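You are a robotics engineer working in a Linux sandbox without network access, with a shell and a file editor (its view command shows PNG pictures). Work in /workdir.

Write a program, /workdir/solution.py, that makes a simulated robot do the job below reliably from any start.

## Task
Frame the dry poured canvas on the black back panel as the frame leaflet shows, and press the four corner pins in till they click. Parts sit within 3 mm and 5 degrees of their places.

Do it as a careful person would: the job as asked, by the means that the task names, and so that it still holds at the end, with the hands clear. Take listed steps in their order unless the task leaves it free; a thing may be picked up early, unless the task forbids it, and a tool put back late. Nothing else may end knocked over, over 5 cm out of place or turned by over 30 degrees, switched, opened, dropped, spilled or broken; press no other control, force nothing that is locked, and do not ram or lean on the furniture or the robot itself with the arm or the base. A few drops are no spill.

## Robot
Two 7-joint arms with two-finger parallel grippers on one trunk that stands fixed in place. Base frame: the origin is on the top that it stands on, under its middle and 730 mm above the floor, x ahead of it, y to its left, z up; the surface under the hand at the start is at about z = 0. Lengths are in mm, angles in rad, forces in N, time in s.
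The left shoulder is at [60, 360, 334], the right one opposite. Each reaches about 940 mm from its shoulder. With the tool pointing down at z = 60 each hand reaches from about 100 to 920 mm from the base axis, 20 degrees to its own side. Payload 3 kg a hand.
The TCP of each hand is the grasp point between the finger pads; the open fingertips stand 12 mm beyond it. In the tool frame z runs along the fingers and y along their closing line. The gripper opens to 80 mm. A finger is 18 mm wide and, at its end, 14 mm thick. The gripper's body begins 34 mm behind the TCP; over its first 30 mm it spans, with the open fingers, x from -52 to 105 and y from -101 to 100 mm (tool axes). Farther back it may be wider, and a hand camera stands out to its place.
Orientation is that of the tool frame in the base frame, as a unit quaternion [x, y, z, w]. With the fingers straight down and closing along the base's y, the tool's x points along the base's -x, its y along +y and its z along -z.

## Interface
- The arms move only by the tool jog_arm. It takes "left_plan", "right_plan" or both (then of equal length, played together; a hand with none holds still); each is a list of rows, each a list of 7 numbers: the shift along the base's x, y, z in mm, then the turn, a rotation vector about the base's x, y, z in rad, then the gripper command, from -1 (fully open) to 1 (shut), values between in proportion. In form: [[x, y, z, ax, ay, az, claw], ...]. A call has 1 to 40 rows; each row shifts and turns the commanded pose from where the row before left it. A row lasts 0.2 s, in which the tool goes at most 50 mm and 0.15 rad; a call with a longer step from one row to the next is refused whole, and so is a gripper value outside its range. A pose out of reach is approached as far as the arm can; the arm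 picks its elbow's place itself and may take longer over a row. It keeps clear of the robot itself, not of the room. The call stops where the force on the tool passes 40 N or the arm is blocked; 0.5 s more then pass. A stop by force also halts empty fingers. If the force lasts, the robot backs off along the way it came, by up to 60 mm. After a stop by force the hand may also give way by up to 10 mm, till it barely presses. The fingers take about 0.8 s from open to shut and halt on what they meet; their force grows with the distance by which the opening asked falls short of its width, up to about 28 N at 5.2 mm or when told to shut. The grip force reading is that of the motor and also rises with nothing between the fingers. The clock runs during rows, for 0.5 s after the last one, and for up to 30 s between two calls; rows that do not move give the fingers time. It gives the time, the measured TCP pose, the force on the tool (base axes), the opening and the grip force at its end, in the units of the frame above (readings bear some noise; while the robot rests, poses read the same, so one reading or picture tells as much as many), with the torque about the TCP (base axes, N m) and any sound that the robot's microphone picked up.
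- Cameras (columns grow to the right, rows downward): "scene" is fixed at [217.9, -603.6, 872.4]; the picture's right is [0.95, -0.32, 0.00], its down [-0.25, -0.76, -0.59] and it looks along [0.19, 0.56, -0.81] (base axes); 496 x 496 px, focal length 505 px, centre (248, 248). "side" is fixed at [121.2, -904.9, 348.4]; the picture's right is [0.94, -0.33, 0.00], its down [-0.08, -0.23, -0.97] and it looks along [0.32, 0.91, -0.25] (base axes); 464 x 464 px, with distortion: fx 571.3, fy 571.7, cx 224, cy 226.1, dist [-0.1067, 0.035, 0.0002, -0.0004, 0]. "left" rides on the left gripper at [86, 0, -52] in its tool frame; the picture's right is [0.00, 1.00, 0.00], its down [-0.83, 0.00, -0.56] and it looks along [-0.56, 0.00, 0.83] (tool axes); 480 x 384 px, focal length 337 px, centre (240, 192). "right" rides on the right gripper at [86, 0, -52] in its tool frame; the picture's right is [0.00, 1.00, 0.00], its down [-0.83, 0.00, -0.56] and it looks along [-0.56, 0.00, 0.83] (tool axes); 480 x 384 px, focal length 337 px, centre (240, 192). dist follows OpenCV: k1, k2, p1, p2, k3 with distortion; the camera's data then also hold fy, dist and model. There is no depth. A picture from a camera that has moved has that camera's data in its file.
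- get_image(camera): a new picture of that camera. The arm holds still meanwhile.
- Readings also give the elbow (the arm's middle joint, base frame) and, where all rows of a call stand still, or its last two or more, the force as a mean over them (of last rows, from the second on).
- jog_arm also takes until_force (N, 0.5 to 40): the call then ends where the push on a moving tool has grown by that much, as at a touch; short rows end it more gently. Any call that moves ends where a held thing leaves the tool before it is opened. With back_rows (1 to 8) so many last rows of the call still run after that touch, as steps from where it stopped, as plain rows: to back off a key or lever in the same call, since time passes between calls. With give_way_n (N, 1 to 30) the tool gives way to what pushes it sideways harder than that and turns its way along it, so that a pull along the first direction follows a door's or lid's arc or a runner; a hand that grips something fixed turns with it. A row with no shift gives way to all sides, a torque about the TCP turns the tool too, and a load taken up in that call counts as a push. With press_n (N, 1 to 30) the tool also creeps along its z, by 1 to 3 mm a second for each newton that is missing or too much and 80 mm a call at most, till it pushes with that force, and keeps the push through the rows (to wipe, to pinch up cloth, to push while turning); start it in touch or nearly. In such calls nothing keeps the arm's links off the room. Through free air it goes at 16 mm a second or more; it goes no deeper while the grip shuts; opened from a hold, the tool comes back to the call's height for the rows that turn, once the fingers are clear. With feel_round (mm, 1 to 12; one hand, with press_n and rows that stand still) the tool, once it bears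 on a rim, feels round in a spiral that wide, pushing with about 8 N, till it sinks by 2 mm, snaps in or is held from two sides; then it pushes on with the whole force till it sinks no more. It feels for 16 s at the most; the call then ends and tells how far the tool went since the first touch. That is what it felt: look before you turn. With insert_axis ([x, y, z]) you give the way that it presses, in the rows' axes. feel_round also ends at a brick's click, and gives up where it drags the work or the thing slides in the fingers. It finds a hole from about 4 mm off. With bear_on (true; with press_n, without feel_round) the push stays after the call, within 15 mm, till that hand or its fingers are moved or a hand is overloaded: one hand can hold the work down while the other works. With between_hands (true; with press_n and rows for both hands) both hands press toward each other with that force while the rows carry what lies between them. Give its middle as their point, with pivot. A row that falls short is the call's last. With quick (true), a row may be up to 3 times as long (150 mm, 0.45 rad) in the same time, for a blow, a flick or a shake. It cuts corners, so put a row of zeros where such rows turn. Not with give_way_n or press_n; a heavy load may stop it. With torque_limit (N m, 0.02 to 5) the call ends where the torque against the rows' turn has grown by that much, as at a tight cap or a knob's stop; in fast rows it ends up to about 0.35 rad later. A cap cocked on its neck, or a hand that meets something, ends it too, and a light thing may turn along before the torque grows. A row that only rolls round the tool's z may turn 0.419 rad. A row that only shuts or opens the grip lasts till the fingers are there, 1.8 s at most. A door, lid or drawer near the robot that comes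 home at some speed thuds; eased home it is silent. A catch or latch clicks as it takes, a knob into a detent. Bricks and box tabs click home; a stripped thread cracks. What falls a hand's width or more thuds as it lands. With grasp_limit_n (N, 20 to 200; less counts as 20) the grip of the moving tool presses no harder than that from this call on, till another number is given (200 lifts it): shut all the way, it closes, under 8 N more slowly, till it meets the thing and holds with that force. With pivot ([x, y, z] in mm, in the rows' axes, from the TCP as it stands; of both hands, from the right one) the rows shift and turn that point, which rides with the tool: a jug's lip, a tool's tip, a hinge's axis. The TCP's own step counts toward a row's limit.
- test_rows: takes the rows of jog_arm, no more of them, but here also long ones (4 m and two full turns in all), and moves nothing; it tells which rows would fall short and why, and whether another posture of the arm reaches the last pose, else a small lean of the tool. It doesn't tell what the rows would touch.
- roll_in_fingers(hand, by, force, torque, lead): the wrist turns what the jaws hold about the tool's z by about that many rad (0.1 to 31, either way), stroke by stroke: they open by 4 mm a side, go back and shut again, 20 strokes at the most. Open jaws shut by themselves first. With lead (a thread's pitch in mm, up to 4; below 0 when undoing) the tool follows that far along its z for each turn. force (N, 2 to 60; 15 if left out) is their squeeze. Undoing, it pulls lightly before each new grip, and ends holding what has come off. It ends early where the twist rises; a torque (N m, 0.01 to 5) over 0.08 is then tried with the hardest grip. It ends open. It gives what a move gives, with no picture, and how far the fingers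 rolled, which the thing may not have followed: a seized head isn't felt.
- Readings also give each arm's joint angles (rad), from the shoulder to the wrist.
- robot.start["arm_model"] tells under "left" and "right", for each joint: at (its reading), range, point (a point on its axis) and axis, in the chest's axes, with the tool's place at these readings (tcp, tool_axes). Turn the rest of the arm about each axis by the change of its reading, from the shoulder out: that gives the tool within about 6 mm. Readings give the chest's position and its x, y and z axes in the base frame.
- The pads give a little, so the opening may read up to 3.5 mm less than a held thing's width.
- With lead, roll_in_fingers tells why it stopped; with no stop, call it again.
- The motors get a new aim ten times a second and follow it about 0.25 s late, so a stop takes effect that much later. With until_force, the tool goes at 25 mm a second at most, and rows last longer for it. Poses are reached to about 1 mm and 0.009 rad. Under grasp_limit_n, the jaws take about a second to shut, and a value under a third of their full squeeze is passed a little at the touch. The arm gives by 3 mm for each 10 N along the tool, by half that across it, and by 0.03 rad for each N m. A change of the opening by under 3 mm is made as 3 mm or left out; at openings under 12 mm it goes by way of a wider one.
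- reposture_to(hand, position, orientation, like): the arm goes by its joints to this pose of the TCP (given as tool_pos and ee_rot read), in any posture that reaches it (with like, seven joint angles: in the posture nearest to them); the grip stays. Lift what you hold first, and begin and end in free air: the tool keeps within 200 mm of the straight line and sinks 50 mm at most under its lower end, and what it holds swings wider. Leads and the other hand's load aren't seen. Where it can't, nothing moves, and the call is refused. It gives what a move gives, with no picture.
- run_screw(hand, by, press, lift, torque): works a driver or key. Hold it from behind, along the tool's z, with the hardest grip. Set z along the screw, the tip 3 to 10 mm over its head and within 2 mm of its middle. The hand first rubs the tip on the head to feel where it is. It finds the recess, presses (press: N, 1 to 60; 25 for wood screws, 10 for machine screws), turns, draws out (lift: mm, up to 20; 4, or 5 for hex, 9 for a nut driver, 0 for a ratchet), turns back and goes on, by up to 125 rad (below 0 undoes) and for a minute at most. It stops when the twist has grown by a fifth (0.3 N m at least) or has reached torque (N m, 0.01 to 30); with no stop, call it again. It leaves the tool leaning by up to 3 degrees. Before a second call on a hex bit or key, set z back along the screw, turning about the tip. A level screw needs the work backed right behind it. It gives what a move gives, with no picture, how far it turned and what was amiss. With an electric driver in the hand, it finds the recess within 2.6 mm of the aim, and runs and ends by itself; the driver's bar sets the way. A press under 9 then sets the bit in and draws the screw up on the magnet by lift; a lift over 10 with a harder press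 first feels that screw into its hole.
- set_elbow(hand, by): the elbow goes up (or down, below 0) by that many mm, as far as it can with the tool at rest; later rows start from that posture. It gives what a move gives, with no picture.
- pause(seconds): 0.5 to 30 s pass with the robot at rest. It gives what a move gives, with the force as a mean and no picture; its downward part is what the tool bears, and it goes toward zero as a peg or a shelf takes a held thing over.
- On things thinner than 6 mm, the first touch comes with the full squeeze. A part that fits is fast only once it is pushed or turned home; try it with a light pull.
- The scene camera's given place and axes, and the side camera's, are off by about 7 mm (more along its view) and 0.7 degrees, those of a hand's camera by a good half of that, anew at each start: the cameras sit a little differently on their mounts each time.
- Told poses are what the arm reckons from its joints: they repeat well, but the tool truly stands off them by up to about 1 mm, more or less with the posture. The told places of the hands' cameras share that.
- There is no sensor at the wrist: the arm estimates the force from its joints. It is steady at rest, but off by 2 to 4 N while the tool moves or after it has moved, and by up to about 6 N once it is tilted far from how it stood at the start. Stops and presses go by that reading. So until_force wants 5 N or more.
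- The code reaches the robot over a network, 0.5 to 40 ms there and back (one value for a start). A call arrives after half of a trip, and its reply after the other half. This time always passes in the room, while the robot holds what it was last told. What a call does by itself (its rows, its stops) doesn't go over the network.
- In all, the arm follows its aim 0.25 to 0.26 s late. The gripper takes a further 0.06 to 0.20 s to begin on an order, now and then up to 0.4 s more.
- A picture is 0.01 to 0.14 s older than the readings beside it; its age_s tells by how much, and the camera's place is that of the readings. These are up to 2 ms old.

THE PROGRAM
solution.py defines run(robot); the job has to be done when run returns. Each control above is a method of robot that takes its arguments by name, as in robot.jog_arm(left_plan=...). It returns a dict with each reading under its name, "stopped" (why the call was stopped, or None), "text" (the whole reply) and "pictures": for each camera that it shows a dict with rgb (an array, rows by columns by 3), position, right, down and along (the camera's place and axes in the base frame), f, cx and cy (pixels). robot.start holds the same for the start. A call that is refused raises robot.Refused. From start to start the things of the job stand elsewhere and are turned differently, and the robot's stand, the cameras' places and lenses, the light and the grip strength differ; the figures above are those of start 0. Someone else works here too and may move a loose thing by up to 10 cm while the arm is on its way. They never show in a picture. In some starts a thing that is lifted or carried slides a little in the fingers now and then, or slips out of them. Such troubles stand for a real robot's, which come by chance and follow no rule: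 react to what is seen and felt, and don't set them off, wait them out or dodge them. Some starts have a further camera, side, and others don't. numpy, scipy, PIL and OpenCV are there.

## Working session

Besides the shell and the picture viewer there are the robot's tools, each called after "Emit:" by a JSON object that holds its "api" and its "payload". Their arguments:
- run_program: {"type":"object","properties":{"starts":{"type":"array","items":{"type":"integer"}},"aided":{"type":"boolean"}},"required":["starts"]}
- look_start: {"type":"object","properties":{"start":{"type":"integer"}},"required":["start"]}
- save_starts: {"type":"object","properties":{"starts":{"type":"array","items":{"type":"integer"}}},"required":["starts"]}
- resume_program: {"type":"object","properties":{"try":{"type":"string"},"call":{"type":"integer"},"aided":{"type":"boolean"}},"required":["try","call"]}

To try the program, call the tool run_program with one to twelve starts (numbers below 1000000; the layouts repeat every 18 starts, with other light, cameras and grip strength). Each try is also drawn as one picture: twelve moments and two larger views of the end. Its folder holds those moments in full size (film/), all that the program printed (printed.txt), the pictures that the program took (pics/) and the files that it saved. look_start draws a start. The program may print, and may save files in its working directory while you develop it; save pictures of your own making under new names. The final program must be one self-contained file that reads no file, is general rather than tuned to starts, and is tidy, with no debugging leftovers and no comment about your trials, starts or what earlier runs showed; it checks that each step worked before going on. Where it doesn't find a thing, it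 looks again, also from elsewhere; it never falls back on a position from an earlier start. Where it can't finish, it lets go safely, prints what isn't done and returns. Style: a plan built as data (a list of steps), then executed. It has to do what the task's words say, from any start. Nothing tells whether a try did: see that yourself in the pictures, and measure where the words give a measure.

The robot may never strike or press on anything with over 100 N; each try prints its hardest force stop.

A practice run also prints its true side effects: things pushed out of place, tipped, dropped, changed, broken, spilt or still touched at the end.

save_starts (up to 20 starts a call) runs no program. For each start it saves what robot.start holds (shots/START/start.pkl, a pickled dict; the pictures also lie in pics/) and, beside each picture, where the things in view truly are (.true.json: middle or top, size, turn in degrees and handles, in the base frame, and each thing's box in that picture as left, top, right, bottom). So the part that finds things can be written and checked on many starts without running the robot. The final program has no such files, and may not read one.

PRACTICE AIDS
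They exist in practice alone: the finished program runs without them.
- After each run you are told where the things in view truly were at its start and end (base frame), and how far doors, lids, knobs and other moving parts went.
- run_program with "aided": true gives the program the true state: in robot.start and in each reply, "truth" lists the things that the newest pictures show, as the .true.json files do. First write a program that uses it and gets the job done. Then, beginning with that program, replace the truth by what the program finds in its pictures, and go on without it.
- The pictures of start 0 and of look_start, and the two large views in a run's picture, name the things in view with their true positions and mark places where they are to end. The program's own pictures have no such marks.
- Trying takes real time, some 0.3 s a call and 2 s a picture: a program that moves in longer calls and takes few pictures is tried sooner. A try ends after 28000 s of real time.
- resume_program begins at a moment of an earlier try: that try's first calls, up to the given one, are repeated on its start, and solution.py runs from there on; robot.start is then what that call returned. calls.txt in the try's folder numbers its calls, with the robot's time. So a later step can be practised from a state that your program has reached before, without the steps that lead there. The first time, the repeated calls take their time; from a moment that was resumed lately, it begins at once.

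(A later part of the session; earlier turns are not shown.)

```bash
cd /workdir; cat src/d_find.py src/e_arm.py
```

```text
# ---------------------------------------------------------------------------------------------
# Finding things in pictures.
# ---------------------------------------------------------------------------------------------

class Lens:
    """How a hand's camera sits off its told pose, and the tints it gives the wooden board."""

    def __init__(self):
        self.error, self.board_tints = np.eye(4), np.zeros(2)


class Part:
    def __init__(self, shape, T):
        self.shape, self.T, self.seated, self.looks = shape, T, False, 0

    @property
    def place(self):
        return self.T[:3, 3]

    @property
    def boxes(self):
        return placed(self.T, self.shape.boxes)


LEVEL = (20, 20, 0, 0, 0, 5)
FREE = (8, 8, 8, 12, 12, 12)
SEARCHED = np.array([(-310, 270), (-480, 480)])
SPOTS = lattice((*np.ptp(SEARCHED, axis=1) / 2, 0), 15) + (*SEARCHED.mean(1), 0)


def within(point, ranges):
    return ((ranges[:, 0] < point) & (point < ranges[:, 1])).all()


def find_panel(view):
    """The bench's frame, roughly, or None if the picture does not show the back panel."""
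    guesses = [(PANEL, shift(*T[:2, 3]) @ turn("z", (heading(T[:3, 0]) + 45) % 90 - 45))
               for T in rectangles([view], black, (200, 200), PANEL_TOP, 3, 3)]
    if guesses:
        score, T, _ = best_fit(guesses, [view], (20, 20, 5, 1, 1, 5))
        if score > 0.45:
            return shift(*T[:2, 3]) @ turn("z", heading(T[:3, 0]))
    return None


def calibrate(views, bench):
    """Finds the panel's pose and the cameras' mounting errors together, from views of the panel.
    Gives the bench's frame and how well the worst view bears it out."""
    lenses = list(dict.fromkeys(view.lens for view in views))
    spreads = [(40, 40, 40, 6, 6, 6)] * len(lenses) + [(1e3, 1e3, 0, 0, 0, 100)]
    prior = np.diag(np.concatenate([stiffness(spread) for spread in spreads]))
    for reach in (30, 24, 18, 14, 10, 7, 5, 4, 3, 2, 2, 1.5):
        normal, pull = prior * (reach / 2) ** 2, np.zeros(len(prior))
        for view in views:
            at, slope, misfit, weight, *_ = view.edge_equations(
                SLAB if reach > 6 else PANEL, bench, reach, placed(bench, STOPS))
            rows, k = np.zeros((len(at), len(prior))), 6 * lenses.index(view.lens)
            rows[:, k:k + 6], rows[:, -6:] = -motion_rows(at, slope, view.camera), motion_rows(at, slope, bench)
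            normal += rows.T * weight @ rows
            pull += rows.T @ (weight * misfit)
        steps = np.linalg.solve(normal, pull).reshape(-1, 6)
        for lens, step in zip(lenses, steps):
            lens.error = lens.error @ twist(step)
        bench = bench @ twist(steps[-1])
    wood = apply(bench, [(x, y, BOARD_TOP) for x in (-135, -120, 120, 135) for y in range(-100, 101, 10)])
    for lens in lenses:
        colours = [sampled(view.smooth, view.project(wood)[None])[0][view.shows(wood)]
                   for view in views if view.lens is lens]
        lens.board_tints = np.median(tints(np.concatenate(colours)), 0)
    return bench, min(fit(PANEL, bench, [view], (1, 1, 0, 0, 0, 0.3), placed(bench, STOPS), (2, 1.5))[0]
                      for view in views)


def find_leaflet(views, bench):
    """The leaflet's pose beyond the board, or None."""
    guesses = sorted((bench @ shift(x, y) for x in range(145, 260, 6) for y in range(-160, 161, 7)),
                     key=lambda T: -math.prod(colour_share(LEAFLET, T, views)))
    score, T, _ = best_fit([(LEAFLET, T) for T in guesses[:8]], views, LEVEL)
    return T if score > 0.4 else None


def at_height(points, eye, z):
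    """The points at heights z that look from the eye like these."""
    return eye + (points - eye) * ((z - eye[2]) / (points[..., 2] - eye[2]))[..., None]


TILTS = np.array([turn("y", pitch) @ turn("x", lean) for lean in (0, 13, -13) for pitch in range(-42, 43, 3)])


def lying(shape, stance, top, eye, floor):
    """The poses in which a shape in a stance may rest on the floor, if it looks from the eye like
    the rectangle at top."""
    points = apply(stance, shape.skin[::2])
    length, rise = np.ptp(points[:, 0]), points[:, 2].max() * (shape is not PIN)
    clouds, rests = clouds_at(TILTS, points - apply(stance, shape.core).mean(0)), {}
    for z, aside in itertools.product(range(5, 86, 10), (0, -5, 5)):
        frame = shift(*at_height(apply(top, (0, aside, 0)), eye, z + rise)[:2]) @ pose(top[:3, :3])
        (room,) = floor.headroom(apply(frame, clouds), -3)
        if abs(room.max() + z) < 9:
            tilt = TILTS[room.argmax()]
            rests.setdefault((round(room.max() / 6), *np.rint(tilt[2, :2] * 7)), (-room.max(), tilt))
    ends = np.outer(BOTH, (length / 2, 0, 0))
    for z, tilt in rests.values():
        a, b = at_height(apply(top, ends), eye, z + rise + apply(tilt, ends)[:, 2])
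        yield shift(*(a + b) / 2 - rise * UP) @ turn("z", heading(b - a)) @ tilt @ stance


def guesses_for(shapes, top, eye, floor):
    """The ways in which things of like-coloured shapes may lie, as (shape, pose)."""
    stances = [(shape, np.eye(4)) for shape in shapes]
    if shapes[0] is PIN:
        stances = [(PIN, turn("z", yaw) @ turn("y", 90)) for yaw in (0, 180)]
    elif shapes[0] is not CANVAS:
        stances += [(shapes[0], turn("x", roll)) for roll in (90, -90)]
    for shape, stance in stances:
        uneven = shape is LOWER_RAIL or stance[1, 2] != 0 and shape is not PIN
        for T in lying(shape, stance, top, eye, floor):
            yield from ((shape, T @ shift(x)) for x in ((-18, 0, 18) if uneven else (0,)))


def overlap(a, b):
    """How much of the one part's core lies within the other part."""
    return inside(apply(a.T, a.shape.core), b.boxes, 2).mean()


def settled(guesses, views, boxes, floor):
    """The best fit of the guesses, also tried farther along its length, as (score, part)."""
    _, T, shape = best_fit(guesses, views, FREE, boxes, floor=floor)
    along = 0.5 * np.eye(3)[shape.long_axis] * math.sqrt(shape.size[shape.long_axis])
    guesses = [(shape, T @ shift(*k * along)) for k in range(-3, 4)]
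    if shape is PIN:
        guesses += [(PIN, T @ turn("y", 180))]
    score, T, _ = best_fit(guesses, views, FREE, boxes, (5, 3), floor)
    return score, Part(shape, upright(shape, T))


def upright(shape, T):
    """The same pose of a pin, spun so that its y axis is level and its x axis points down."""
    if shape is not PIN or abs(T[2, 2]) > 0.999:
        return T
    across = unit(np.cross(UP, T[:3, 2]))
    return pose(np.c_[np.cross(across, T[:3, 2]), across, T[:3, 2]], T[:3, 3])


def likenesses(shape, count, views, blinds):
    """Yields rectangles that look like a shape from above, each with a view that shows it."""
    size, z, cell = ((46, 6), 15, 1) if shape is PIN else (shape.size[:2], 58 if shape is CANVAS else 7 + shape.size[2], 2)
    if shape is not PIN:
        for top in rectangles(views, shape.colour, size, z, cell, 2 * count + 3, blinds):
            yield top, min(views, key=lambda view: np.linalg.norm(view.eye - top[:3, 3]))
    ranked = [[(top, view) for top in rectangles([view], shape.colour, size, z, cell, count + 3, blinds)] for view in views]
    yield from filter(None, itertools.chain(*itertools.zip_longest(*ranked)))


def sighted(shapes, count, views, bench, backdrop, floor, known):
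    """Up to count things in the views that look like these like-coloured shapes and are not among
    the known parts or in the backdrop, as (score, part) pairs, best first."""
    shape, found = shapes[0], []
    boxes = backdrop + placed(bench, FIXTURES) + [b for part in known for b in part.boxes]
    blinds = backdrop + [b for part in known if part.shape.colour is shape.colour for b in part.boxes]
    if shape is PIN:
        standing = [fit(PIN, bench @ socket, views, (1, 1, 1, 1, 1, 0), boxes) for socket in SOCKETS]
        found = distinct([(score, Part(PIN, T)) for score, T in standing], known)
    for top, view in likenesses(shape, count, views, blinds):
        sure = [part for score, part in found if score > 0.68]
        if len(sure) >= count:
            break
        spine = apply(top, np.outer(np.linspace(-0.4, 0.4, 7), (shape.size[shape.long_axis], 0, 0)))
        if (within(apply(inverse(bench), top[:3, 3])[:2], SEARCHED)
                and hidden(view.eye, spine, blinds + [b for part in sure for b in part.boxes], 3).mean() < 0.5):
            near = sorted(views, key=lambda v: np.linalg.norm(v.eye - top[:3, 3]))
            near = [v for v in near if v.shows(spine).sum() > 2][:3]
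            guesses = list(guesses_for(shapes, top, view.eye, floor))
            if near and guesses:
                found = distinct([*found, settled(guesses, near, boxes, floor)], known)
    return found[:count]


def distinct(found, known):
    """The best of those (score, part) pairs that claim the same place."""
    kept = []
    for score, part in sorted(found, key=lambda f: -f[0]):
        if score > 0.3 and not any(overlap(part, other) > 0.25 for other in [*known, *(p for _, p in kept)]):
            kept.append((score, part))
    return kept


# ---------------------------------------------------------------------------------------------
# The arms.
# ---------------------------------------------------------------------------------------------

class Trouble(Exception):
    """Something did not go as planned."""


class Blocked(Trouble):
    """An arm cannot go the way that it was told to."""


class Stuck(Exception):
    """There is no use in trying again."""


class Chain:
    """An arm's joints: where a posture puts them, and which upright posture gives a tool pose."""

    def __init__(self, model, chest):
        self.points, self.axes = np.array(model["point"]) + chest, unit(np.array(model["axis"]))
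        self.at, self.sense = np.array(model["at"]), model["axis"][0][2]
        self.low, self.high = np.array(model["range"]).T + [[0.09], [-0.09]]
        self.tool = pose(np.array(model["tool_axes"]).T, np.add(model["tcp"], chest))
        self.shoulder = self.points[0]

    def forward(self, angles):
        """The tool's poses, the joints' points and their axes for many postures."""
        R, place = np.tile(np.eye(3), (len(angles), 1, 1)), np.zeros((len(angles), 3))
        points, axes = [], []
        for point, axis, angle in zip(self.points, self.axes, (angles - self.at).T[..., None, None]):
            points.append(R @ point + place)
            axes.append(R @ axis)
            K = np.cross(np.eye(3), axis)
            R = R @ (np.eye(3) + np.sin(angle) * K + (1 - np.cos(angle)) * (K @ K))
            place = points[-1] - R @ point
        return poses_of(R, place) @ self.tool, np.stack(points, 1), np.stack(axes, 1)

    def upright_guesses(self, poses):
        away = poses[:, :3, 3] - 200 * poses[:, :3, 2] - self.shoulder
        angles = np.tile([0, 0.3, 0, 2.2, 0, 0.7, 0], (len(poses), 1))
        angles[:, 0] = self.sense * np.arctan2(away[:, 1], away[:, 0])
        middle = (self.low[6] + self.high[6]) / 2
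        roll = angles[:, 0] - self.sense * tool_yaws(poses)
        angles[:, 6] = middle + np.radians(wrapped(np.degrees(roll - middle)))
        return angles

    def solve(self, poses, like=None):
        """Postures for many tool poses, with the elbow up or like a given one, and which of them
        reach their pose."""
        angles = self.upright_guesses(poses) if like is None else like + np.zeros((len(poses), 7))
        first, keep = angles.copy(), np.array([0, 0, 25.0, 0, 0, 0, 0])
        for _ in range(24):
            tools, points, axes = self.forward(angles)
            spin = Rotation.from_matrix(poses[:, :3, :3] @ tools[:, :3, :3].transpose(0, 2, 1)).as_rotvec()
            error = np.c_[poses[:, :3, 3] - tools[:, :3, 3], 200 * spin]
            slopes = np.concatenate([np.cross(axes, tools[:, None, :3, 3] - points), 200 * axes], 2)
            excess = angles - np.clip(angles, self.low, self.high)
            bound = 1e6 * (excess != 0)
            normal = slopes @ slopes.transpose(0, 2, 1) + (bound + keep + 30)[:, None] * np.eye(7)
            pull = slopes @ error[..., None] - (bound * excess + keep * (angles - first))[..., None]
            step = np.linalg.solve(normal, pull)[..., 0]
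            angles += step / np.maximum(abs(step).max(1, keepdims=True) / 0.35, 1)
        plain = abs(angles - first)[:, [2, 4]] < np.c_[np.full(len(poses), 0.4), 0.7 + 2 * angles[:, 5].clip(0, 0.7)]
        return angles, plain.all(1) & (abs(error).max(1) < 0.7) & (abs(excess).max(1) < 0.01)

    def posture(self, T):
        """The upright posture for one pose, found by way of a pose near it if need be."""
        nearby, reached = self.solve(np.array([shift(x, 0, z) @ T for x, z in ((0, 0), (0, -25), (0, -50), (40, 0))]))
        return self.solve(T[None], nearby[reached.argmax()])[0][0]


def poses_of(rotations, places):
    T = np.tile(np.eye(4), (len(rotations), 1, 1))
    T[:, :3, :3], T[:, :3, 3] = rotations, places
    return T


def tool_yaws(poses):
    """How far tool poses are turned about the vertical once their lean is taken out (rad)."""
    along = poses[:, :3, 2]
    lean = unit(np.cross(-UP, along)) * np.arccos(np.clip(-along[:, 2:], -1, 1))
    back = -Rotation.from_rotvec(-lean).apply(np.array(poses[:, :3, 0]))
    return np.arctan2(back[:, 1], back[:, 0])


def tool_pose(place, yaw=0.0, pitch=0.0):
    """At yaw 0 the camera is on the robot's side of the fingers; pitch leans the hand off it."""
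    return shift(*place) @ turn("z", yaw) @ turn("y", pitch) @ DOWN


def looking_at(target, distance, yaw, pitch):
    """The tool pose that has the target in the middle of its camera's picture."""
    T = tool_pose(target, yaw, pitch)
    return T @ shift(*-CAMERA_PLACE - distance * turn("y", -CAMERA_LEAN)[:3, 2])


class Arm:
    """One arm with its gripper and camera. Aim is the pose it was last told to hold, goal the one it
    last travelled to, and shunned are the goals at which something went wrong."""

    def __init__(self, robot, readings, name, side):
        self.robot, self.readings, self.name, self.side = robot, readings, name, side
        self.chain = Chain(readings["arm_model"][name], np.array(readings["chest position"]))
        self.rest = tool_pose((480, 400 * side, 600))
        self.lens, self.aim, self.gap = Lens(), self.T, FULL_OPENING
        self.load, self.hold = None, None
        self.goal, self.shunned = self.aim, []

    def reading(self, key):
        return np.array(self.readings[f"{self.name}_{key}"], float)

    @property
    def T(self):
        return pose(Rotation.from_quat(self.reading("ee_rot")).as_matrix(), self.reading("tool_pos"))

    @property
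    def opening(self):
        return float(self.reading("gripper_width"))

    @property
    def boxes(self):
        """The room that the arm and its hand take up."""
        _, (points,), (axes,) = self.chain.forward(self.reading("joint angles")[None])
        shoulder, elbow, wrist = points[[1, 3, 4]]
        links = [beam(shoulder, elbow, 65), beam(elbow, wrist, 70), beam(*wrist + 55 * np.outer(BOTH, axes[5]), 58)]
        return links + placed(self.T, HAND_BOXES + finger_boxes(self.opening, self.opening))

    @property
    def parked(self):
        return np.linalg.norm(step_between(self.aim, self.rest)) < 10

    def look(self):
        picture = self.robot.get_image(camera=self.name)["pictures"][self.name]
        return View(picture, self.lens, finger_blinds(self.T, self.opening))

    def move(self, *poses, speed=35, **options):
        return drive({self: poses}, speed, **options)

    def touch(self, goal, force, speed=2):
        """Moves towards the goal till something pushes back. Tells whether something did."""
        return self.move(goal, speed=speed, until_force=force)

    def set_gap(self, gap):
        self.gap = gap
        self.move(*[self.aim] * 3, exact=False)

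    def verdict(self, *poses):
        """What the robot says of going through these poses."""
        return self.robot.test_rows(**{f"{self.name}_plan": rows_through({self: poses}, 150, 0.6)[self]})["text"]

    def reaches(self, goal):
        """Whether the robot has a posture for this pose."""
        text = self.verdict(goal)
        return "fall short" not in text or "another posture" in text

    def swing(self, poses, angles):
        """Goes by its joints to the last of the poses, in the posture nearest to these angles, or
        else through all of them by rows."""
        place, rotation = poses[-1][:3, 3], Rotation.from_matrix(poses[-1][:3, :3])
        try:
            reply = self.robot.reposture_to(hand=self.name, position=place.tolist(), like=angles.tolist(),
                                            orientation=rotation.as_quat().tolist())
        except self.robot.Refused:
            poses = poses[::-2][::-1]
            if "fall short" in self.verdict(*poses):
                raise Blocked(f"the {self.name} arm finds no way") from None
            self.move(*poses, speed=15)
            return
        self.readings.update(reply)
        self.aim = self.T
        if reply["stopped"]:
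            raise Trouble(f"the {self.name} arm stopped short ({reply['stopped']})")

    def pass_to(self, goal, angles):
        """Goes to a pose and its posture: by rows if it is close by, else in swings of the joints."""
        postures = postures_between(self.reading("joint angles"), angles)
        change = abs(angles - postures[0])
        if math.dist(goal[:3, 3], self.aim[:3, 3]) > 55 or change.max() > 0.5:
            poses = np.concatenate([self.chain.forward(postures[:-1])[0], [goal]])
            stops = np.linspace(0, len(poses) - 1, 2 + int(change[:6].max() / 0.9)).astype(int)
            for i, k in zip(stops, stops[1:]):
                self.swing(poses[i + 1:k + 1], postures[k])
        self.move(goal, speed=15 if self.load else 35)


def postures_between(first, last):
    return np.linspace(first, last, 5 + int(abs(last - first).max() / 0.08))


MOST_ROWS = 40


def rows_through(paths, speed, spin=0.13):
    """Rows that take each arm through its poses, in step, at so many mm and rad a row."""
    rows, last = {arm: [] for arm in paths}, [arm.aim for arm in paths]
    for poses in zip(*paths.values()):
        steps = np.array([step_between(A, B) for A, B in zip(last, poses)])
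        count = int((np.linalg.norm(steps.reshape(-1, 2, 3), axis=2) / (speed, spin)).max()) + 1
        for arm, step in zip(paths, steps):
            rows[arm] += [[*(step / count).tolist(), 1 - 2 * arm.gap / FULL_OPENING]] * count
        last = poses
    return rows


def as_far_as(start, rows, place):
    """The pose on the way of some rows that is nearest to a place."""
    steps = np.repeat(np.array(rows)[:, :6] / 10, 10, 0)
    return min(itertools.accumulate(steps, stepped, initial=start), key=lambda T: math.dist(T[:3, 3], place))


def drive(paths, speed, exact=True, **options):
    """Takes one arm or both through their poses. Tells whether a touch that was asked for ended
    the move; any other stop is trouble, and so is falling short of an exact move."""
    rows, first = rows_through(paths, speed, min(0.13, 0.01 * max(speed, 1.5))), next(iter(paths))
    for k in range(0, len(rows[first]), MOST_ROWS):
        try:
            reply = first.robot.jog_arm(**{f"{arm.name}_plan": rows[arm][k:k + MOST_ROWS] for arm in paths}, **options)
        except first.robot.Refused as refusal:
            raise Trouble(f"a move was refused ({refusal})") from refusal
        first.readings.update(reply)
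        if reply["stopped"]:
            break
    touched = "as much as was asked" in (reply["stopped"] or "")
    misses = {arm: step_between(poses[-1], arm.T) for arm, poses in paths.items()}
    short = exact and any(np.linalg.norm(miss[:3]) > 8 or np.linalg.norm(miss[3:]) > 0.08 for miss in misses.values())
    for arm, miss in misses.items():
        if touched:
            arm.aim = as_far_as(arm.aim, rows[arm], arm.T[:3, 3])
        elif reply["stopped"] or short or "press_n" in options:
            arm.aim = arm.T
        else:
            free = not options and np.linalg.norm(miss[:3]) < 1.5 and arm.gap > 0
            arm.aim = stepped(paths[arm][-1], 0.2 * free * miss)
    if not touched and (reply["stopped"] or short):
        why = reply["stopped"] or "out of reach"
        raise (Trouble if reply["stopped"] and "blocked" not in why else Blocked)(f"the {first.name} arm stopped short ({why})")
    return touched
```

```bash
cd /workdir; cat src/f_room.py src/g_shop.py
```

```text
# ---------------------------------------------------------------------------------------------
# Keeping clear of things.
# ---------------------------------------------------------------------------------------------

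class Relief:
    """The height of whatever stands on the table, on a grid of 1 mm."""

    CORNER, CELLS = np.array([-100, -750]), np.array([850, 1550])

    def __init__(self, boxes, under=None):
        self.heights = under.heights.copy() if under else np.zeros(self.CELLS, np.float32)
        self.wider = {0: self.heights}
        for B, half in boxes:
            reach = abs(B[:2, :3]) @ half
            (x0, y0), (x1, y1) = self.cells(B[:2, 3] - reach), self.cells(B[:2, 3] + reach) + 1
            x, y = np.ogrid[x0:x1, y0:y1]
            x, y = x + (self.CORNER[0] - B[0, 3]), y + (self.CORNER[1] - B[1, 3])
            top, bottom = np.inf, -np.inf
            for (a, b, c), h in zip(B[:3, :3].T, half):
                c = math.copysign(max(abs(c), 1e-6), c)
                middle = -(a * x + b * y) / c
                top, bottom = np.minimum(top, middle + h / abs(c)), np.maximum(bottom, middle - h / abs(c))
            window = self.heights[x0:x1, y0:y1]
            window[:] = np.maximum(window, np.where(top >= bottom, top + B[2, 3], 0))

    def cells(self, points):
        return np.clip(np.rint(points[..., :2] - self.CORNER), 0, self.CELLS - 1).astype(np.intp)

    def widened(self, margin):
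        """The heights with everything made wider by the margin (below 0: narrower)."""
        if margin not in self.wider:
            step = min(margin, 4)
            disc = np.hypot(*np.ogrid[-abs(step):abs(step) + 1, -abs(step):abs(step) + 1]) <= abs(step) + 0.3
            spread = cv2.dilate if margin > 0 else cv2.erode
            self.wider[margin] = spread(self.widened(margin - step), disc.astype(np.uint8))
        return self.wider[margin]

    def under(self, points, margin=0):
        return self.widened(margin)[tuple(np.moveaxis(self.cells(points), -1, 0))]

    def headroom(self, clouds, *margins):
        """How far each cloud of points stays above everything, widened by each of the margins."""
        cells = self.cells(clouds)
        cells = cells[..., 0] * self.CELLS[1] + cells[..., 1]
        return [(clouds[..., 2] - self.widened(margin).ravel()[cells]).min(-1) for margin in margins]


def clouds_at(poses, points):
    return points @ poses[:, :3, :3].transpose(0, 2, 1) + poses[:, None, :3, 3]


HAND_SKIN = skin(HAND_BOXES, 14)
OPEN_HAND_SKIN, SLIM_HAND_SKIN = (np.concatenate([HAND_SKIN, skin(finger_boxes(0, gap), 12)]) for gap in (FULL_OPENING, 45))
UNDERSIDE = np.concatenate([[-UP], circle(8)[0], unit(circle(8)[0] - UP)])


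def link_clouds(chain, angles):
    """Points under the wrist and the forearm in many postures."""
    _, points, axes = chain.forward(angles)
    wrist, forearm, across = points[:, 4], points[:, 3] - points[:, 4], axes[:, 5]
    centres = [wrist + 60 * s * across for s in (-1, 0, 1)] + [wrist + k * forearm for k in (0.5, 0.8, 1)]
    centres += [wrist + 0.25 * forearm + 45 * s * across for s in BOTH]
    return (np.stack(centres, 1)[:, :, None] + 58 * UNDERSIDE).reshape(len(angles), -1, 3)


def tightness(relief, clouds, least, comfortable):
    """What it costs to be so near to things, given two (sideways, downward) margins in mm."""
    near, far = relief.headroom(clouds, least[0], comfortable[0])
    return np.where(near < least[1], np.inf, ramp(near, comfortable[1], least[1]) + ramp(far, least[1], -2))


def off_columns(clouds, arm, sides=BOTH):
    """How far clouds of points stay out of the room that has to be free round an arm's own column
    (side 1) and the other one (side -1), and over the table under it."""
    away = np.min([np.linalg.norm(clouds[..., :2] - arm.chain.shoulder[:2] * (1, s), axis=2) for s in sides], 0)
    return (away - np.where(clouds[..., 2] < 2 * BALL_HEIGHT + 5, BALL_RADIUS - 3, 75)).min(1)


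def posture_cost(arm, poses, angles, relief):
    """What it costs the arm to hold these poses in these postures; infinite where its links touch."""
    slack = np.minimum(angles - arm.chain.low, arm.chain.high - angles)[:, [3, 5, 6]].min(1)
    links, hand = link_clouds(arm.chain, angles), clouds_at(poses, HAND_SKIN[::3])
    away = np.minimum(off_columns(hand, arm), off_columns(links, arm, [-1]))
    cost = ramp(slack, 0.15, 0) + 1.5 * ramp(away, 28, 0) + tightness(relief, links, (4, 4), (20, 20))
    cost += 2 * ramp(angles[:, 3], 1.2, 0.5) + ramp(-arm.side * poses[:, 1, 3], 0, 500)
    cost += ramp(abs(angles[:, 5]), 0.3, 0.05) + 3 * ramp(np.linalg.norm(links[..., :2], axis=2).min(1), 120, 50)
    mishaps = sum((abs(poses - T)[:, :3, :3].max((1, 2)) < 0.3) * (abs(poses - T)[:, :2, 3].max(1) < 30)
                  for T in arm.shunned)
    return np.where(away > 0, cost + 1.5 * mishaps ** 2, np.inf)


def reach_cost(arm, poses, relief):
    """The cost of the upright postures for these poses. A folded arm must still be able to lift."""
    angles, reached = arm.chain.solve(poses)
    folded = np.flatnonzero(reached & (angles[:, 3] > 2.75))
    if len(folded):
        reached[folded] = arm.chain.solve(shift(z=50) @ poses[folded], angles[folded])[1]
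    return np.where(reached, posture_cost(arm, poses, angles, relief), np.inf)


# A hand leaves a pose and comes to one by way of a rung: a pose so much farther out, farther to the
# arm's own side and higher up.
RUNGS = np.array([(0, 0, 0), (0, 0, 25), (0, 0, 50), (60, 0, 10), (50, 0, 50), (0, 0, 80), (40, 0, 80),
                  (110, 0, 80), (0, 0, 120), (60, 0, 120), (150, 0, 120), (0, 0, 170), (70, 0, 170),
                  (180, 0, 170), (0, 0, 230), (80, 0, 230), (200, 0, 230), (0, 0, 300), (100, 0, 300),
                  (0, 120, 120), (0, 250, 230)])


def room_along(arm, postures, relief, *margins):
    """How far a hand with its load, and how far the arm's links stay above everything, for each of
    the margins and postures."""
    tools = arm.chain.forward(postures)[0]
    hand = np.array(relief.headroom(clouds_at(tools, OPEN_HAND_SKIN if arm.gap > 45 else SLIM_HAND_SKIN), *margins))
    if arm.load:
        load = clouds_at(tools @ arm.hold, arm.load.shape.skin)
        hand = np.minimum(np.minimum(hand, relief.headroom(load, *margins)), off_columns(load, arm) - 5)
    return np.array([hand, relief.headroom(link_clouds(arm.chain, postures), *margins)])


def ladder(arm, T, angles, relief, refused):
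    """The rungs that lead clear of a pose, as (cost, pose, posture)."""
    poses = np.array([shift(x, y * arm.side, z) @ T for x, y, z in RUNGS])
    postures, reached = arm.chain.solve(poses, angles)
    postures[0], reached[0] = angles, True
    costs = RUNGS.sum(1) / 100 + np.minimum(posture_cost(arm, poses, postures, relief), 5)
    costs += 2 * ramp(postures[:, 3], 2.6, 2.9) * ramp(postures[:, 1], -0.2, -0.7)
    costs += sum(6 * (np.linalg.norm(poses[:, :3, 3] - place, axis=1) < 35) for place in refused)
    for k in np.flatnonzero(reached):
        rooms = room_along(arm, postures_between(angles, postures[k]), relief, 2)[:, 0]
        if (rooms.min(1) > np.minimum(rooms[:, 0], 8) - 2).all():
            yield costs[k], poses[k], postures[k]


def route(arm, goal, relief, refused):
    """The corners of the way to a goal as (pose, posture), not near the refused places if possible.
    An elbow that is too near to something already may move out of there."""
    first, last = arm.reading("joint angles"), arm.chain.posture(goal)
    pairs = itertools.product(ladder(arm, arm.aim, first, relief, refused), ladder(arm, goal, last, relief, refused))
    least, corners = np.inf, None
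    for start, end in sorted(pairs, key=lambda pair: pair[0][0] + pair[1][0]):
        if start[0] + end[0] >= least:
            break
        hand, links = room_along(arm, postures_between(start[2], end[2]), relief, 2, 12)
        links[:, np.logical_and.accumulate(links[0] <= 0)] = 1
        near, far = np.minimum(hand, links).min(1)
        cost = start[0] + end[0] + 6 * ramp(far, 18, 0) + 6 * ramp(near, 18, 0)
        if near > 0 and cost < least:
            least, corners = cost, [rung[1:] for rung, T in ((start, arm.aim), (end, goal)) if (rung[1] != T).any()]
    if corners is None:
        raise Trouble(f"the {arm.name} arm has no clear way")
    return corners + [(goal, last)]


# ---------------------------------------------------------------------------------------------
# The workshop: the arms, what is known of the bench, and looking about.
# ---------------------------------------------------------------------------------------------

class Shop:
    def __init__(self, robot):
        self.robot, self.readings = robot, dict(robot.start)
        self.arms = [Arm(robot, self.readings, name, side) for name, side in (("right", -1), ("left", 1))]
        self.right, self.left = self.arms
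        self.bench, self.backdrop, self.scenery, self.parts, self.lost = None, [], [], [], []
        self.odds = {shape: 0.02 + 0.1 * inside(SPOTS, BOARD.boxes, 40) for shape in SEATS}
        self.ground = Relief([box((0, 750), (-750, 800), (0, 120)), box((480, 750), (-750, 800), (0, 270))])

    def furnish(self, leaflet_boxes):
        """Builds the relief of all that stays where it is."""
        columns = [b for arm in self.arms for b in placed(shift(*arm.chain.shoulder[:2]), COLUMN)]
        self.backdrop = leaflet_boxes + columns + MAST + placed(self.bench, LAUNDRY)
        self.scenery = self.backdrop + placed(self.bench, FIXTURES + PEG_BOXES)
        self.ground = Relief(self.scenery + placed(self.bench, WALLS))

    def boxes(self, *but):
        """The boxes of the parts that no hand holds, but for some."""
        skipped = [*but, *(arm.load for arm in self.arms)]
        return [b for part in self.parts if part not in skipped for b in part.boxes]

    def loose(self, *shapes):
        return [part for part in self.parts if part.shape in shapes and not part.seated]

    def relief(self, *but):
        return Relief(self.boxes(*but), self.ground)

    def other(self, arm):
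        return self.left if arm is self.right else self.right

    def room_for(self, arm):
        """The relief that an arm has to keep clear of, with the other one if that is at work."""
        return Relief([] if self.other(arm).parked else self.other(arm).boxes, self.relief())

    def go(self, arm, goal):
        self.make_way(arm)
        self.travel(arm, goal)

    def make_way(self, arm):
        if not self.other(arm).load:
            self.park(self.other(arm))

    def travel(self, arm, goal):
        arm.goal, refused = goal, []
        if not arm.load and arm.gap < arm.opening - 2:
            arm.set_gap(arm.gap)
        for _ in range(4):
            for T, angles in route(arm, goal, self.room_for(arm), refused):
                try:
                    arm.pass_to(T, angles)
                except Blocked:
                    refused.append(T[:3, 3])
                    break
            else:
                return
        raise Trouble(f"the {arm.name} arm finds no way")

    def within_reach(self, arm, goal):
        """Whether a hand can be taken to a pose, the other one being out of the way."""
        self.make_way(arm)
        return arm.reaches(goal)

    def park(self, arm):
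        if not arm.parked:
            self.travel(arm, arm.rest)

    def look(self, arm, T):
        self.go(arm, T)
        return arm.look()

    def nearer_arm(self, place):
        return min(self.arms, key=lambda arm: np.linalg.norm(place - arm.chain.shoulder))

    def arm_at_work(self):
        return max(self.arms, key=lambda arm: math.dist(arm.aim[:3, 3], arm.rest[:3, 3]))

    def forget(self, part):
        """Gives a part up as lost. It is likely to be near, unless others were lost at that place."""
        doubts = sum(math.dist(part.place, place) < 30 for place in self.lost)
        away = np.linalg.norm(apply(self.bench, SPOTS)[:, :2] - part.place[:2], axis=1)
        self.odds[part.shape] += 0.3 ** doubts * np.exp(-(away / 130) ** 2)
        self.parts.remove(part)
        self.lost.append(part.place)

    def free_seats(self, shape):
        """The seats for a shape that no part has taken. A pin's seat goes by the rail that it is in."""
        seats = self.bench @ np.array(SEATS[shape])
        for rail in self.parts:
            if shape is PIN and rail.shape is UPPER_RAIL and rail.seated:
                for hole in apply(rail.T, [(-90, 0, 0), (90, 0, 0)]):
                    nearest = np.linalg.norm(seats[:, :3, 3] - hole, axis=1).argmin()
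                    seats[nearest, :2, 3] += 0.7 * (hole - seats[nearest, :3, 3])[:2]
        taken = [part.place for part in self.parts if part.shape is shape and part.seated]
        return [S for S in seats if all(math.dist(S[:3, 3], place) > 20 for place in taken)]

    def relief_before(self, shape, *but):
        """The relief as it will be when the parts that go in before this shape are in their seats."""
        earlier = list(itertools.takewhile(lambda other: other is not shape, SEATS))
        seated = [b for other in earlier for S in SEATS[other] for b in placed(self.bench @ S, other.boxes)]
        return Relief(seated, self.relief(*but, *self.loose(*earlier)))

    def missing(self, shapes):
        return sum(len(SEATS[shape]) for shape in shapes) - sum(part.shape in shapes for part in self.parts)

    def sight_parts(self, views):
        """Adds whatever the views show of the parts that are missing."""
        for lookalikes in LOOKALIKES:
            shapes = [shape for shape in lookalikes if self.missing([shape])]
            if shapes and views:
                for score, part in sighted(shapes, self.missing(shapes), views, self.bench, self.backdrop, self.relief(), self.parts):
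                    if score > SURE and self.missing([part.shape]):
                        self.parts.append(part)


SURE, LIKELY = 0.62, 0.45
LOOKALIKES = [[CANVAS], RAILS, [SPACER], [PIN]]
OVERVIEWS = [(330, 20), (330, -160), (330, 180), (440, 0)]
PANEL_VIEWS = [(50, 20), (0, -5), (0, 34), (-100, 10)]


def glance(shop, arm, place, distance, yaw, pitch):
    """A picture of a place in the bench's frame, from as near to this side as the arm gets with ease."""
    changes = np.array(list(itertools.product((0, 30, 60), (0, -20, 20), (0, -12, 12))))
    poses = np.array([looking_at(apply(shop.bench @ shift(x), place), distance, yaw + a, pitch + b) for x, a, b in changes])
    (costs,) = hand_costs([arm], poses, shop.ground, (abs(changes) / (30, 20, 12)).sum(1))
    return shop.look(arm, poses[costs.argmin()])


def survey(shop):
    """Finds the panel, the leaflet and the loose parts, and how the hands' cameras are mounted."""
    for arm in shop.arms:
        arm.lens = Lens()
    for x, y in OVERVIEWS:
        overview = shop.look(shop.right, looking_at((x, y, 0), 440, 0, CAMERA_LEAN))
        shop.bench = find_panel(overview)
        if shop.bench is not None:
            break
    else:
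        raise Trouble("the back panel is not in sight")
    shop.furnish(placed(shop.bench, BEYOND_BOARD))
    of_panel, of_leaflet, of_board = [], [], [overview]
    for arm in shop.arms:
        of_panel += [glance(shop, arm, PANEL_TOP * UP, 240, yaw * arm.side, pitch) for yaw, pitch in PANEL_VIEWS]
        of_leaflet.append(shop.look(arm, tool_pose(apply(shop.bench, (40, 70 * arm.side, 320)))))
        of_board += [glance(shop, arm, (0, y * arm.side, 0), 345, -90 * arm.side, 34) for y in (100, 230, 355)]
    bench, agreement = calibrate(of_panel, shop.bench)
    if agreement < 0.4:
        raise Trouble("the pictures of the back panel do not agree")
    shop.bench = fit(BOARD, bench, of_board, (0, 0, 0, 0, 0, 1), placed(bench, PANEL.boxes))[1]
    leaflet = find_leaflet(of_leaflet, shop.bench)
    shop.furnish(placed(shop.bench, BEYOND_BOARD) if leaflet is None else placed(leaflet, LEAFLET.boxes))
    shop.sight_parts(of_board + of_leaflet)
```

```bash
cd /workdir; cat src/h_grips.py src/k_job.py
```

```text
# ---------------------------------------------------------------------------------------------
# Choosing how to take a part and how to set it down. Costs are about 1 for each thing that is
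# awkward, and infinite for what cannot be done.
# ---------------------------------------------------------------------------------------------

DIRECT, BY_THE_TABLE, BY_THE_OTHER_HAND, AWKWARD, HOPELESS = 0.0, 4.0, 8.0, 9.5, 20.0
LEAST_GAP, RELEASE_GAP = 2.5, 3.5
WIDEST = 60.0
BATCH = 400


class Grips:
    """Ways to take a shape, as tool poses in its frame. Each row is a pose, the point that it
    grips, a cost, the detour that the part then makes to its seat, and by how many degrees the
    fingers may come askew. That only turns a pin, but it rolls a bar, which may then slip away."""

    def __init__(self, shape, rows):
        rows = [row for row in rows if not inside(apply(inverse(row[0]), shape.skin), HAND_BOXES, 3).any()]
        self.square, self.detours = np.array([row[0] for row in rows]), np.array([row[3] for row in rows])
        ways = [(shift(*point) @ turn("x", skew) @ shift(*-point) @ G, k, cost, abs(skew))
                for k, (G, point, cost, _, most) in enumerate(rows) for skew in range(-most, most + 1, 10)]
        columns = [np.array(column) for column in zip(*ways)]
        widths = widths_across(shape, columns[0])
        self.poses, self.rows, self.costs, self.skews, self.widths = (a[widths < WIDEST] for a in (*columns, widths))
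        self.costs += self.skews / 12 + (shape is not PIN) * 9 * ramp(self.skews, 10, 40)


def widths_across(shape, grips, margin=2):
    """How far the fingers, wider by the margin, must be open to come to these poses on a shape."""
    x, y, z = np.moveaxis(clouds_at(np.linalg.inv(grips), shape.skin), -1, 0)
    return 2 * (abs(y) * ((abs(x) < 9 + margin) & (z < FINGERTIP))).max(1)


def tips_at(frame, lean, depth):
    """The tool pose that leans in a frame with z up, with the fingers' lowest corner so deep."""
    corner = np.array([-9 * np.sign(lean), 0, FINGERTIP])
    return frame @ shift(z=-depth) @ turn("y", lean) @ DOWN @ shift(*-corner)


def in_own_view(points):
    """Which points of the tool's frame the hand's camera sees."""
    x, _, z = apply(turn("y", CAMERA_LEAN), points - CAMERA_PLACE).T
    return abs(x) < 0.53 * z


def bar_grips(shape, offsets, depths, leans=(-25, -18, -10, 0, 15, 30, 40)):
    """Across a bar, from above or from a side."""
    rows, length = [], shape.size[0]
    for roll, offset in itertools.product((0, 90, -90), sorted({s * x for x in offsets for s in BOTH})):
        points = apply(turn("x", -roll), shape.skin)
        section = points[abs(points[:, 0] - offset) < 9]
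        low, high = section.min(0), section.max(0)
        top = turn("x", roll) @ shift(offset, (low[1] + high[1]) / 2, high[2])
        for depth, flip, lean in itertools.product(depths, (0, 180), leans):
            G = tips_at(top @ turn("z", flip) @ shift(5 * np.sign(lean)), lean, depth)
            ends = apply(inverse(G), [(s * length / 2, 0, 0) for s in BOTH])
            cost = (lean / 35) ** 2 + (2.5 * offset / length) ** 2 + 0.7 * (not in_own_view(ends).any())
            detour = DIRECT
            if roll:
                leaves_room = offset * G[0, 0] > 0.22 * length and lean <= 0
                detour = BY_THE_OTHER_HAND + BY_THE_TABLE * (not leaves_room)
            rows.append((G, apply(top, (0, 0, -depth / 2)), cost + 0.5 * (depth < 12) + (depth < 6), detour, 40))
    return Grips(shape, rows)


LYING = turn("y", 83)


def pin_grips():
    """Round the head, round the shaft, or across the head's faces with the fingertips just short
    of the shaft. At a lean of 0 the fingers come from the pin's side, at 90 from beyond its head."""
    rows, head = [], 20 * UP
    for lean, flip in itertools.product((-55, -45, -35, -20, 0, 12, 24, 32, 39, 45, 52, 60, 70, 80, 90), (0, 180)):
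        frame = shift(*head) @ turn("y", 90 + lean) @ turn("z", flip)
        for x, z in ((0, 6.5), (0, 9), (0, 10.5), (-3.7, 7.9), (3.7, 7.9), (-5, 9), (5, 9)):
            cost = 0.1 * abs(x) + 0.15 * (z - 6.5)
            rows.append((frame @ shift(-x, 0, -z), head, cost, DIRECT if lean > 20 and not flip else BY_THE_TABLE, 20))
    for lean, flip, along in itertools.product((-25, -15, 0, 15, 30, 40), (0, 180), (5, -3, -10, -16)):
        G = tips_at(shift(z=along) @ inverse(LYING) @ turn("z", flip), lean, 3.2 + along / 8)
        rows.append((G, along * UP, 1 + (min(along, 0) / 11) ** 2, BY_THE_TABLE, 50))
    for lean, flip, aside in itertools.product(range(-48, 49, 12), (90, -90), (-5, 0, 5)):
        frame = shift(*head) @ turn("z", lean) @ turn("y", 90) @ turn("z", flip)
        rows.append((frame @ shift(aside, 0, -FINGERTIP - 3.6), head, 1.2 + abs(aside) / 8 + abs(lean) / 48, BY_THE_TABLE, 10))
    return Grips(PIN, rows)


GRIPS = {SPACER: bar_grips(SPACER, (0, 20, 37, 62, 69), (13, 8)), PIN: pin_grips(),
         LOWER_RAIL: bar_grips(LOWER_RAIL, (0, 24, 42, 60), (5, 7, 14)),
         UPPER_RAIL: bar_grips(UPPER_RAIL, (0, 24, 42, 60), (5, 7, 14))}

# Ways to hold a lower rail when it serves as a pusher.
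HANDLES = bar_grips(LOWER_RAIL, (42, 60, 70), (9, 14), (-25, -15, 0, 15, 30, 40, 45, 50))

# How far above its seat a part first meets something, and from how far above it may be let go.
FIRST_MEETS = {SPACER: PEG_HEIGHT, LOWER_RAIL: PEG_HEIGHT, UPPER_RAIL: 19.0, PIN: 40.0}
MOST_DROP = {SPACER: 3.0, LOWER_RAIL: 5.0, UPPER_RAIL: 5.0, PIN: 26.0}


def alike(shape, poses):
    """The poses, and all others in which a shape fills the same room."""
    spins = np.array([turn("z", a) for a in range(0, 360, 15 if shape is PIN else 90 if shape is CANVAS else 180)])
    return (np.array(poses)[:, None] @ spins).reshape(-1, 4, 4)


def ways_in(shape, seats):
    """The poses in which a part may be brought to the seats. A rail leans outwards about its
    underside, so that it is on its pegs before the inner finger comes down to the canvas."""
    if shape in RAILS:
        seats = [S @ shift(0, 0.4, -17) @ turn("x", lean) @ shift(z=17) for S in seats for lean in (3.5, 7, 11)]
    return alike(shape, seats)


def finger_clouds(poses, widths, gap):
    points = skin(finger_boxes(0, 2 * gap), 5)
    sides = np.repeat(BOTH, len(points) // 2)[:, None] * [0, 0.5, 0]
    return clouds_at(poses, points + np.reshape(widths, (-1, 1, 1)) * sides)


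def summed(costs, *stages):
    """Adds to the costs what each stage gives for the indices of the cases that are still open."""
    costs = np.array(costs, float)
    for stage in stages:
        hopeful = np.flatnonzero(np.isfinite(costs))
        for k in range(0, len(hopeful), BATCH):
            costs[hopeful[k:k + BATCH]] += stage(hopeful[k:k + BATCH])
    return costs


def lean_costs(poses):
    return np.where(poses[:, 2, 2] < -0.25, 0.5 * (1 + poses[:, 2, 2]), np.inf)


def hand_costs(arms, poses, relief, costs=0.0):
    """Adds what it costs each arm to bring its hand to these poses, the fingers aside."""
    costs = summed(costs + lean_costs(poses),
                   lambda k: tightness(relief, clouds_at(poses[k], HAND_SKIN), (2, 1.5), (10, 10)))
    return np.array([summed(costs, lambda k: reach_cost(arm, poses[k], relief)) for arm in arms])


def pick_costs(arms, poses, widths, relief):
    """What it costs each arm to put its fingers round a part at these tool poses."""
    def fingers(k):
        near, far = relief.headroom(finger_clouds(poses[k], widths[k], LEAST_GAP), 1, 4)
        return np.where(near < 0.7, np.inf, 0.7 * ramp(near, 2, 0.7) + ramp(far, 0.7, -2))

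    return hand_costs(arms, poses, relief, summed(lean_costs(poses), fingers))


def landings(arms, shape, grips, targets, relief, most_drop):
    """For each arm, grip and target pose of a part, the cost of letting it go there; and for each
    grip and target, how far above the target the hand has to stay."""
    poses = (targets[None] @ grips[:, None]).reshape(-1, 4, 4)
    widths = np.repeat(widths_across(shape, grips), len(targets))

    def needed(k):
        return np.maximum(0.7 - relief.headroom(finger_clouds(poses[k], widths[k], RELEASE_GAP), 1)[0],
                          4 - relief.headroom(clouds_at(poses[k], HAND_SKIN), 3)[0]).clip(0)

    drops = summed(np.where(np.isfinite(lean_costs(poses)), 0, np.inf), needed)
    poses[:, 2, 3] += np.minimum(drops, most_drop)
    costs = hand_costs(arms, poses, relief, np.where(drops > most_drop, np.inf, (drops / most_drop) ** 2))
    return costs.reshape(len(arms), len(grips), -1), drops.reshape(len(grips), -1)


Pick = collections.namedtuple("Pick", "cost part arm grip square width detour")


def picks_for(arms, part, seats, relief, most=np.inf):
    """Yields different ways to take a part that is to go to one of the seats, cheapest first."""
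    grips, spins = GRIPS[part.shape], np.eye(4)[None]
    if part.shape is PIN:
        spins = alike(PIN, spins) if part.T[2, 2] > 0.9 else np.array([turn("z", a) for a in (0, -10, 10)])
    poses = (spins[:, None] @ grips.poses).reshape(-1, 4, 4)
    rows, widths, skews, own_costs = (np.tile(a, len(spins)) for a in (grips.rows, grips.widths, grips.skews, grips.costs))
    if any(math.dist(S[:3, 3], part.place) < 12 for S in seats):
        own_costs = np.where(skews, np.inf, own_costs)
    detours = np.maximum(grips.detours[rows], BY_THE_TABLE * ((skews > 10) | (not len(seats))))
    least = own_costs + detours
    order = np.argsort(least)[:(least < most).sum()]
    costs, detours = np.full((len(arms), len(poses)), np.inf), np.tile(detours, (len(arms), 1))
    hands, spent = clouds_at(poses, np.array([(0, 0, -150), (100, 0, -60)])), np.zeros(costs.shape, bool)
    seating = {}
    for first in range(0, len(order), BATCH):
        batch, rest = order[first:first + BATCH], order[first + BATCH:]
        costs[:, batch] = pick_costs(arms, part.T @ poses[batch], widths[batch], relief) + own_costs[batch]
        direct = batch[np.isfinite(costs[:, batch].min(0)) & (detours[0, batch] == DIRECT)]
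        new = sorted(set(rows[direct]) - set(seating))
        if new:
            onward, _ = landings(arms, part.shape, grips.square[new], ways_in(part.shape, seats), relief, MOST_DROP[part.shape])
            seating.update(zip(new, np.minimum(onward.min(2), BY_THE_TABLE).T))
        for k in direct:
            detours[:, k] = seating[rows[k]]
        costs[:, batch] += detours[:, batch]
        costs[spent] = np.inf
        while costs.min() < least[rest].min(initial=most):
            a, k = np.unravel_index(costs.argmin(), costs.shape)
            square = spins[k // len(grips.rows)] @ grips.square[rows[k]]
            yield Pick(costs[a, k], part, arms[a], poses[k], square, widths[k], detours[a, k])
            spent[a] |= abs(hands - hands[k]).max((1, 2)) < 15
            costs[spent] = np.inf


def pick_cost(arms, part, seats, relief, most):
    """The cost of the best way to take a part, or the most that matters."""
    return next((pick.cost for pick in picks_for(arms, part, seats, relief, most)), most)


# ---------------------------------------------------------------------------------------------
# The job.
# ---------------------------------------------------------------------------------------------

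SPARE_TRIES = 16


def picks_of(shop, part, to_seat):
    return picks_for(shop.arms, part, shop.free_seats(part.shape) if to_seat else [], shop.relief(part))


def first_within_reach(shop, picks):
    return next((pick for pick in itertools.islice(picks, 40) if shop.within_reach(pick.arm, pick.part.T @ pick.grip)), None)


def move(shop, part, to_seat):
    """Takes a part to a free seat if that is wanted and can be done, or else to a better place. Tells
    whether it was carried, rather than only pushed along."""
    pick = first_within_reach(shop, picks_of(shop, part, to_seat))
    pushing = [(sweep, 5.5), (shove, 5.5), (drag, HOPELESS)] if part.shape is PIN else [(drag, 5 + part.looks)]
    effort = pick.cost - pick.detour if pick else np.inf
    if any(effort > bearable and push(shop, part) for push, bearable in pushing):
        return False
    if pick is None:
        raise Trouble(f"there is no way to take the {part.shape.name}")
    take(shop, pick)
    handed = pick.detour >= BY_THE_OTHER_HAND and hand_over(shop, pick.arm)
    arm = shop.other(pick.arm) if handed else pick.arm
    if not (to_seat and (handed or pick.detour < BY_THE_TABLE) and seat(shop, arm)):
        lay_down(shop, arm)
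    return True


def sits(shop, part):
    """Whether a part lies flat in a seat. A bar that is down so far can only be on its pegs."""
    ends = [(s * part.shape.size[0] / 2, 0, 0) for s in BOTH]
    off = apply(part.T, ends) - apply(nearest_seat(shop, part), ends)
    if part.shape is CANVAS:
        return misfit(shop, part) < 4.5 and np.linalg.norm(off.mean(0)[:2]) < 2.3
    return part.shape is not PIN and misfit(shop, part) < 7 and abs(off[:, 2]).max() < 3


def on_panel(shop, part):
    return inside(apply(part.T, part.shape.skin), [box((-100, 100), (-100, 100), (PANEL_TOP, 200), shop.bench)]).any()


def in_hole(shop, pin):
    return pin.T[2, 2] > 0.97 and any(math.dist(S[:2, 3], pin.place[:2]) < 4 for S in shop.free_seats(PIN))


def easiest(shop, parts, shape=None):
    """The part that is easiest to take, and the arm for it. Only parts of the shape go to seats."""
    options = []
    for part in parts:
        pick = next(picks_of(shop, part, part.shape is shape), None) if part.shape in GRIPS else None
        cost, arm = (pick.cost, pick.arm) if pick else (2 * AWKWARD, shop.nearer_arm(part.place))
        options.append((cost + part.looks, part, arm))
    return min(options, key=lambda option: option[0])[1:]


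def next_part(shop, shape):
    """The part to deal with next, and the arm for it. What lies on the panel comes first."""
    for part in shop.loose(shape):
        if misfit(shop, part) < 12 or shape is PIN and in_hole(shop, part):
            return part, shop.arm_at_work()
    return easiest(shop, [part for part in shop.loose(*SEATS) if on_panel(shop, part)] or shop.loose(shape), shape)


def advance(shop, shape):
    """Looks at one part, and does what brings the parts of this shape nearer to their seats."""
    if shop.missing([shape]):
        search(shop, shape)
    part, arm = next_part(shop, shape)
    if part.shape is PIN is shape and in_hole(shop, part):
        return press_pin(shop, part)
    inspect(shop, arm, part)
    if part.shape is shape and sits(shop, part):
        part.T, part.seated = shift(*part.place[:2], nearest_seat(shop, part)[2, 3]) @ turn("z", heading(part.T[:3, 0])), True
    elif part.shape is CANVAS:
        lay_canvas(shop, part)
    else:
        move(shop, part, part.shape is shape)


def recover(shop):
    """Brings the hands, empty, up out of whatever went wrong."""
    shop.arm_at_work().shunned.append(shop.arm_at_work().goal)
    for arm in shop.arms:
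        if arm.load and arm.opening < 1.5:
            arm.load.T = arm.T @ arm.hold
            shop.forget(arm.load)
            arm.load = None
        if arm.load:
            arm.move(shift(z=20) @ arm.aim, speed=6, exact=False)
            lay_down(shop, arm)
        elif arm.T[2, 3] < 120:
            arm.set_gap(min(max(arm.gap, arm.opening + 2 * RELEASE_GAP), FULL_OPENING))
            with contextlib.suppress(Blocked):
                arm.move(hover_over(shop, arm.aim, 20), speed=8)


def persist(shop, action, done, tries):
    """Repeats an action till something is done, and recovers from each trouble on the way."""
    troubled = any(arm.load for arm in shop.arms)
    for _ in range(tries):
        try:
            if troubled:
                recover(shop)
            troubled = False
            if done():
                return
            action()
        except Trouble as trouble:
            print(f"Trying again: {trouble}.")
            troubled = True
    if troubled or not done():
        raise Stuck("it was tried too often")


def take_stock(shop):
    persist(shop, lambda: survey(shop), lambda: shop.parts, 4)


def assemble(shop, shape):
    persist(shop, lambda: advance(shop, shape), lambda: not shop.free_seats(shape), 4 * len(SEATS[shape]) + SPARE_TRIES)


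def can_wait(shop, pin):
    """Whether a pin will be easy to take once the frame stands, or at least easier than now."""
    most = max(pick_cost(shop.arms, pin, [], shop.relief(pin), AWKWARD) - 1, BY_THE_TABLE + 0.5)
    return first_within_reach(shop, picks_for(shop.arms, pin, shop.free_seats(PIN), shop.relief_before(PIN, pin), most))


def free_pins(shop):
    """Moves those pins into the open that the frame would box in, or that no hand can reach."""
    free = []

    def waiting():
        return [pin for pin in shop.loose(PIN) if pin not in free]

    def free_one():
        if not waiting():
            search(shop, PIN)
        pin, arm = easiest(shop, waiting())
        inspect(shop, arm, pin)
        if can_wait(shop, pin) or move(shop, pin, False):
            free.append(pin)

    with contextlib.suppress(Stuck):
        persist(shop, free_one, lambda: not waiting() and not shop.missing([PIN]), 4 + SPARE_TRIES)


def looks_seated(shop, part, views):
    score, T = fit(part.shape, part.T, views, (2, 2, 2, 1, 1, 1), shop.scenery + shop.boxes(part), (4, 3, 2, 2))
    return score > 0.3 and math.dist(T[:3, 3], nearest_seat(shop, part)[:3, 3]) < 4


def check_frame(shop):
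    """Looks the finished frame over. A pin that does not look home is felt for and pressed again."""
    corners, views = apply(shop.bench, [(x, y, FRAME_TOP) for x, y in CORNERS]), []
    persist(shop, lambda: views.extend(two_views(shop, shop.arm_at_work(), corners, 300, [])), lambda: views, 4)
    for part in shop.parts:
        part.seated = part.shape is SPACER or looks_seated(shop, part, views)
    doubtful = shop.loose(CANVAS, *RAILS)
    assemble(shop, PIN)
    if doubtful:
        raise Stuck(f"the {doubtful[0].shape.name} does not look seated")


def clear_hands(shop):
    persist(shop, lambda: [shop.park(arm) for arm in shop.arms], lambda: all(arm.parked for arm in shop.arms), 4)


def give_up(shop):
    """Sets down whatever the hands hold, and takes them clear."""
    with contextlib.suppress(Trouble):
        recover(shop)
    for arm in shop.arms:
        with contextlib.suppress(Trouble):
            if arm.load:
                arm.touch(shift(z=FINGERTIP - arm.aim[2, 3]) @ arm.aim, 6, 5)
                let_go(shop, arm)
            shop.park(arm)


Step = collections.namedtuple("Step", "words action arguments")

PLAN = [
    Step("find the back panel and the parts", take_stock, ()),
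    Step("set the two spacers on their pegs", assemble, (SPACER,)),
    Step("lay the canvas on the spacers", assemble, (CANVAS,)),
    Step("move pins out of the frame's way", free_pins, ()),
    Step("set the two lower rails on their pegs", assemble, (LOWER_RAIL,)),
    Step("set the two upper rails across them", assemble, (UPPER_RAIL,)),
    Step("press the four corner pins in", assemble, (PIN,)),
    Step("check the finished frame", check_frame, ()),
    Step("take the hands clear", clear_hands, ()),
]


def run(robot):
    shop = Shop(robot)
    for number, step in enumerate(PLAN):
        try:
            step.action(shop, *step.arguments)
        except Exception as trouble:
            give_up(shop)
            print(f"Giving up: {trouble}. Not done: {'; '.join(step.words for step in PLAN[number:])}.")
            return
    print("The canvas is framed.")
```

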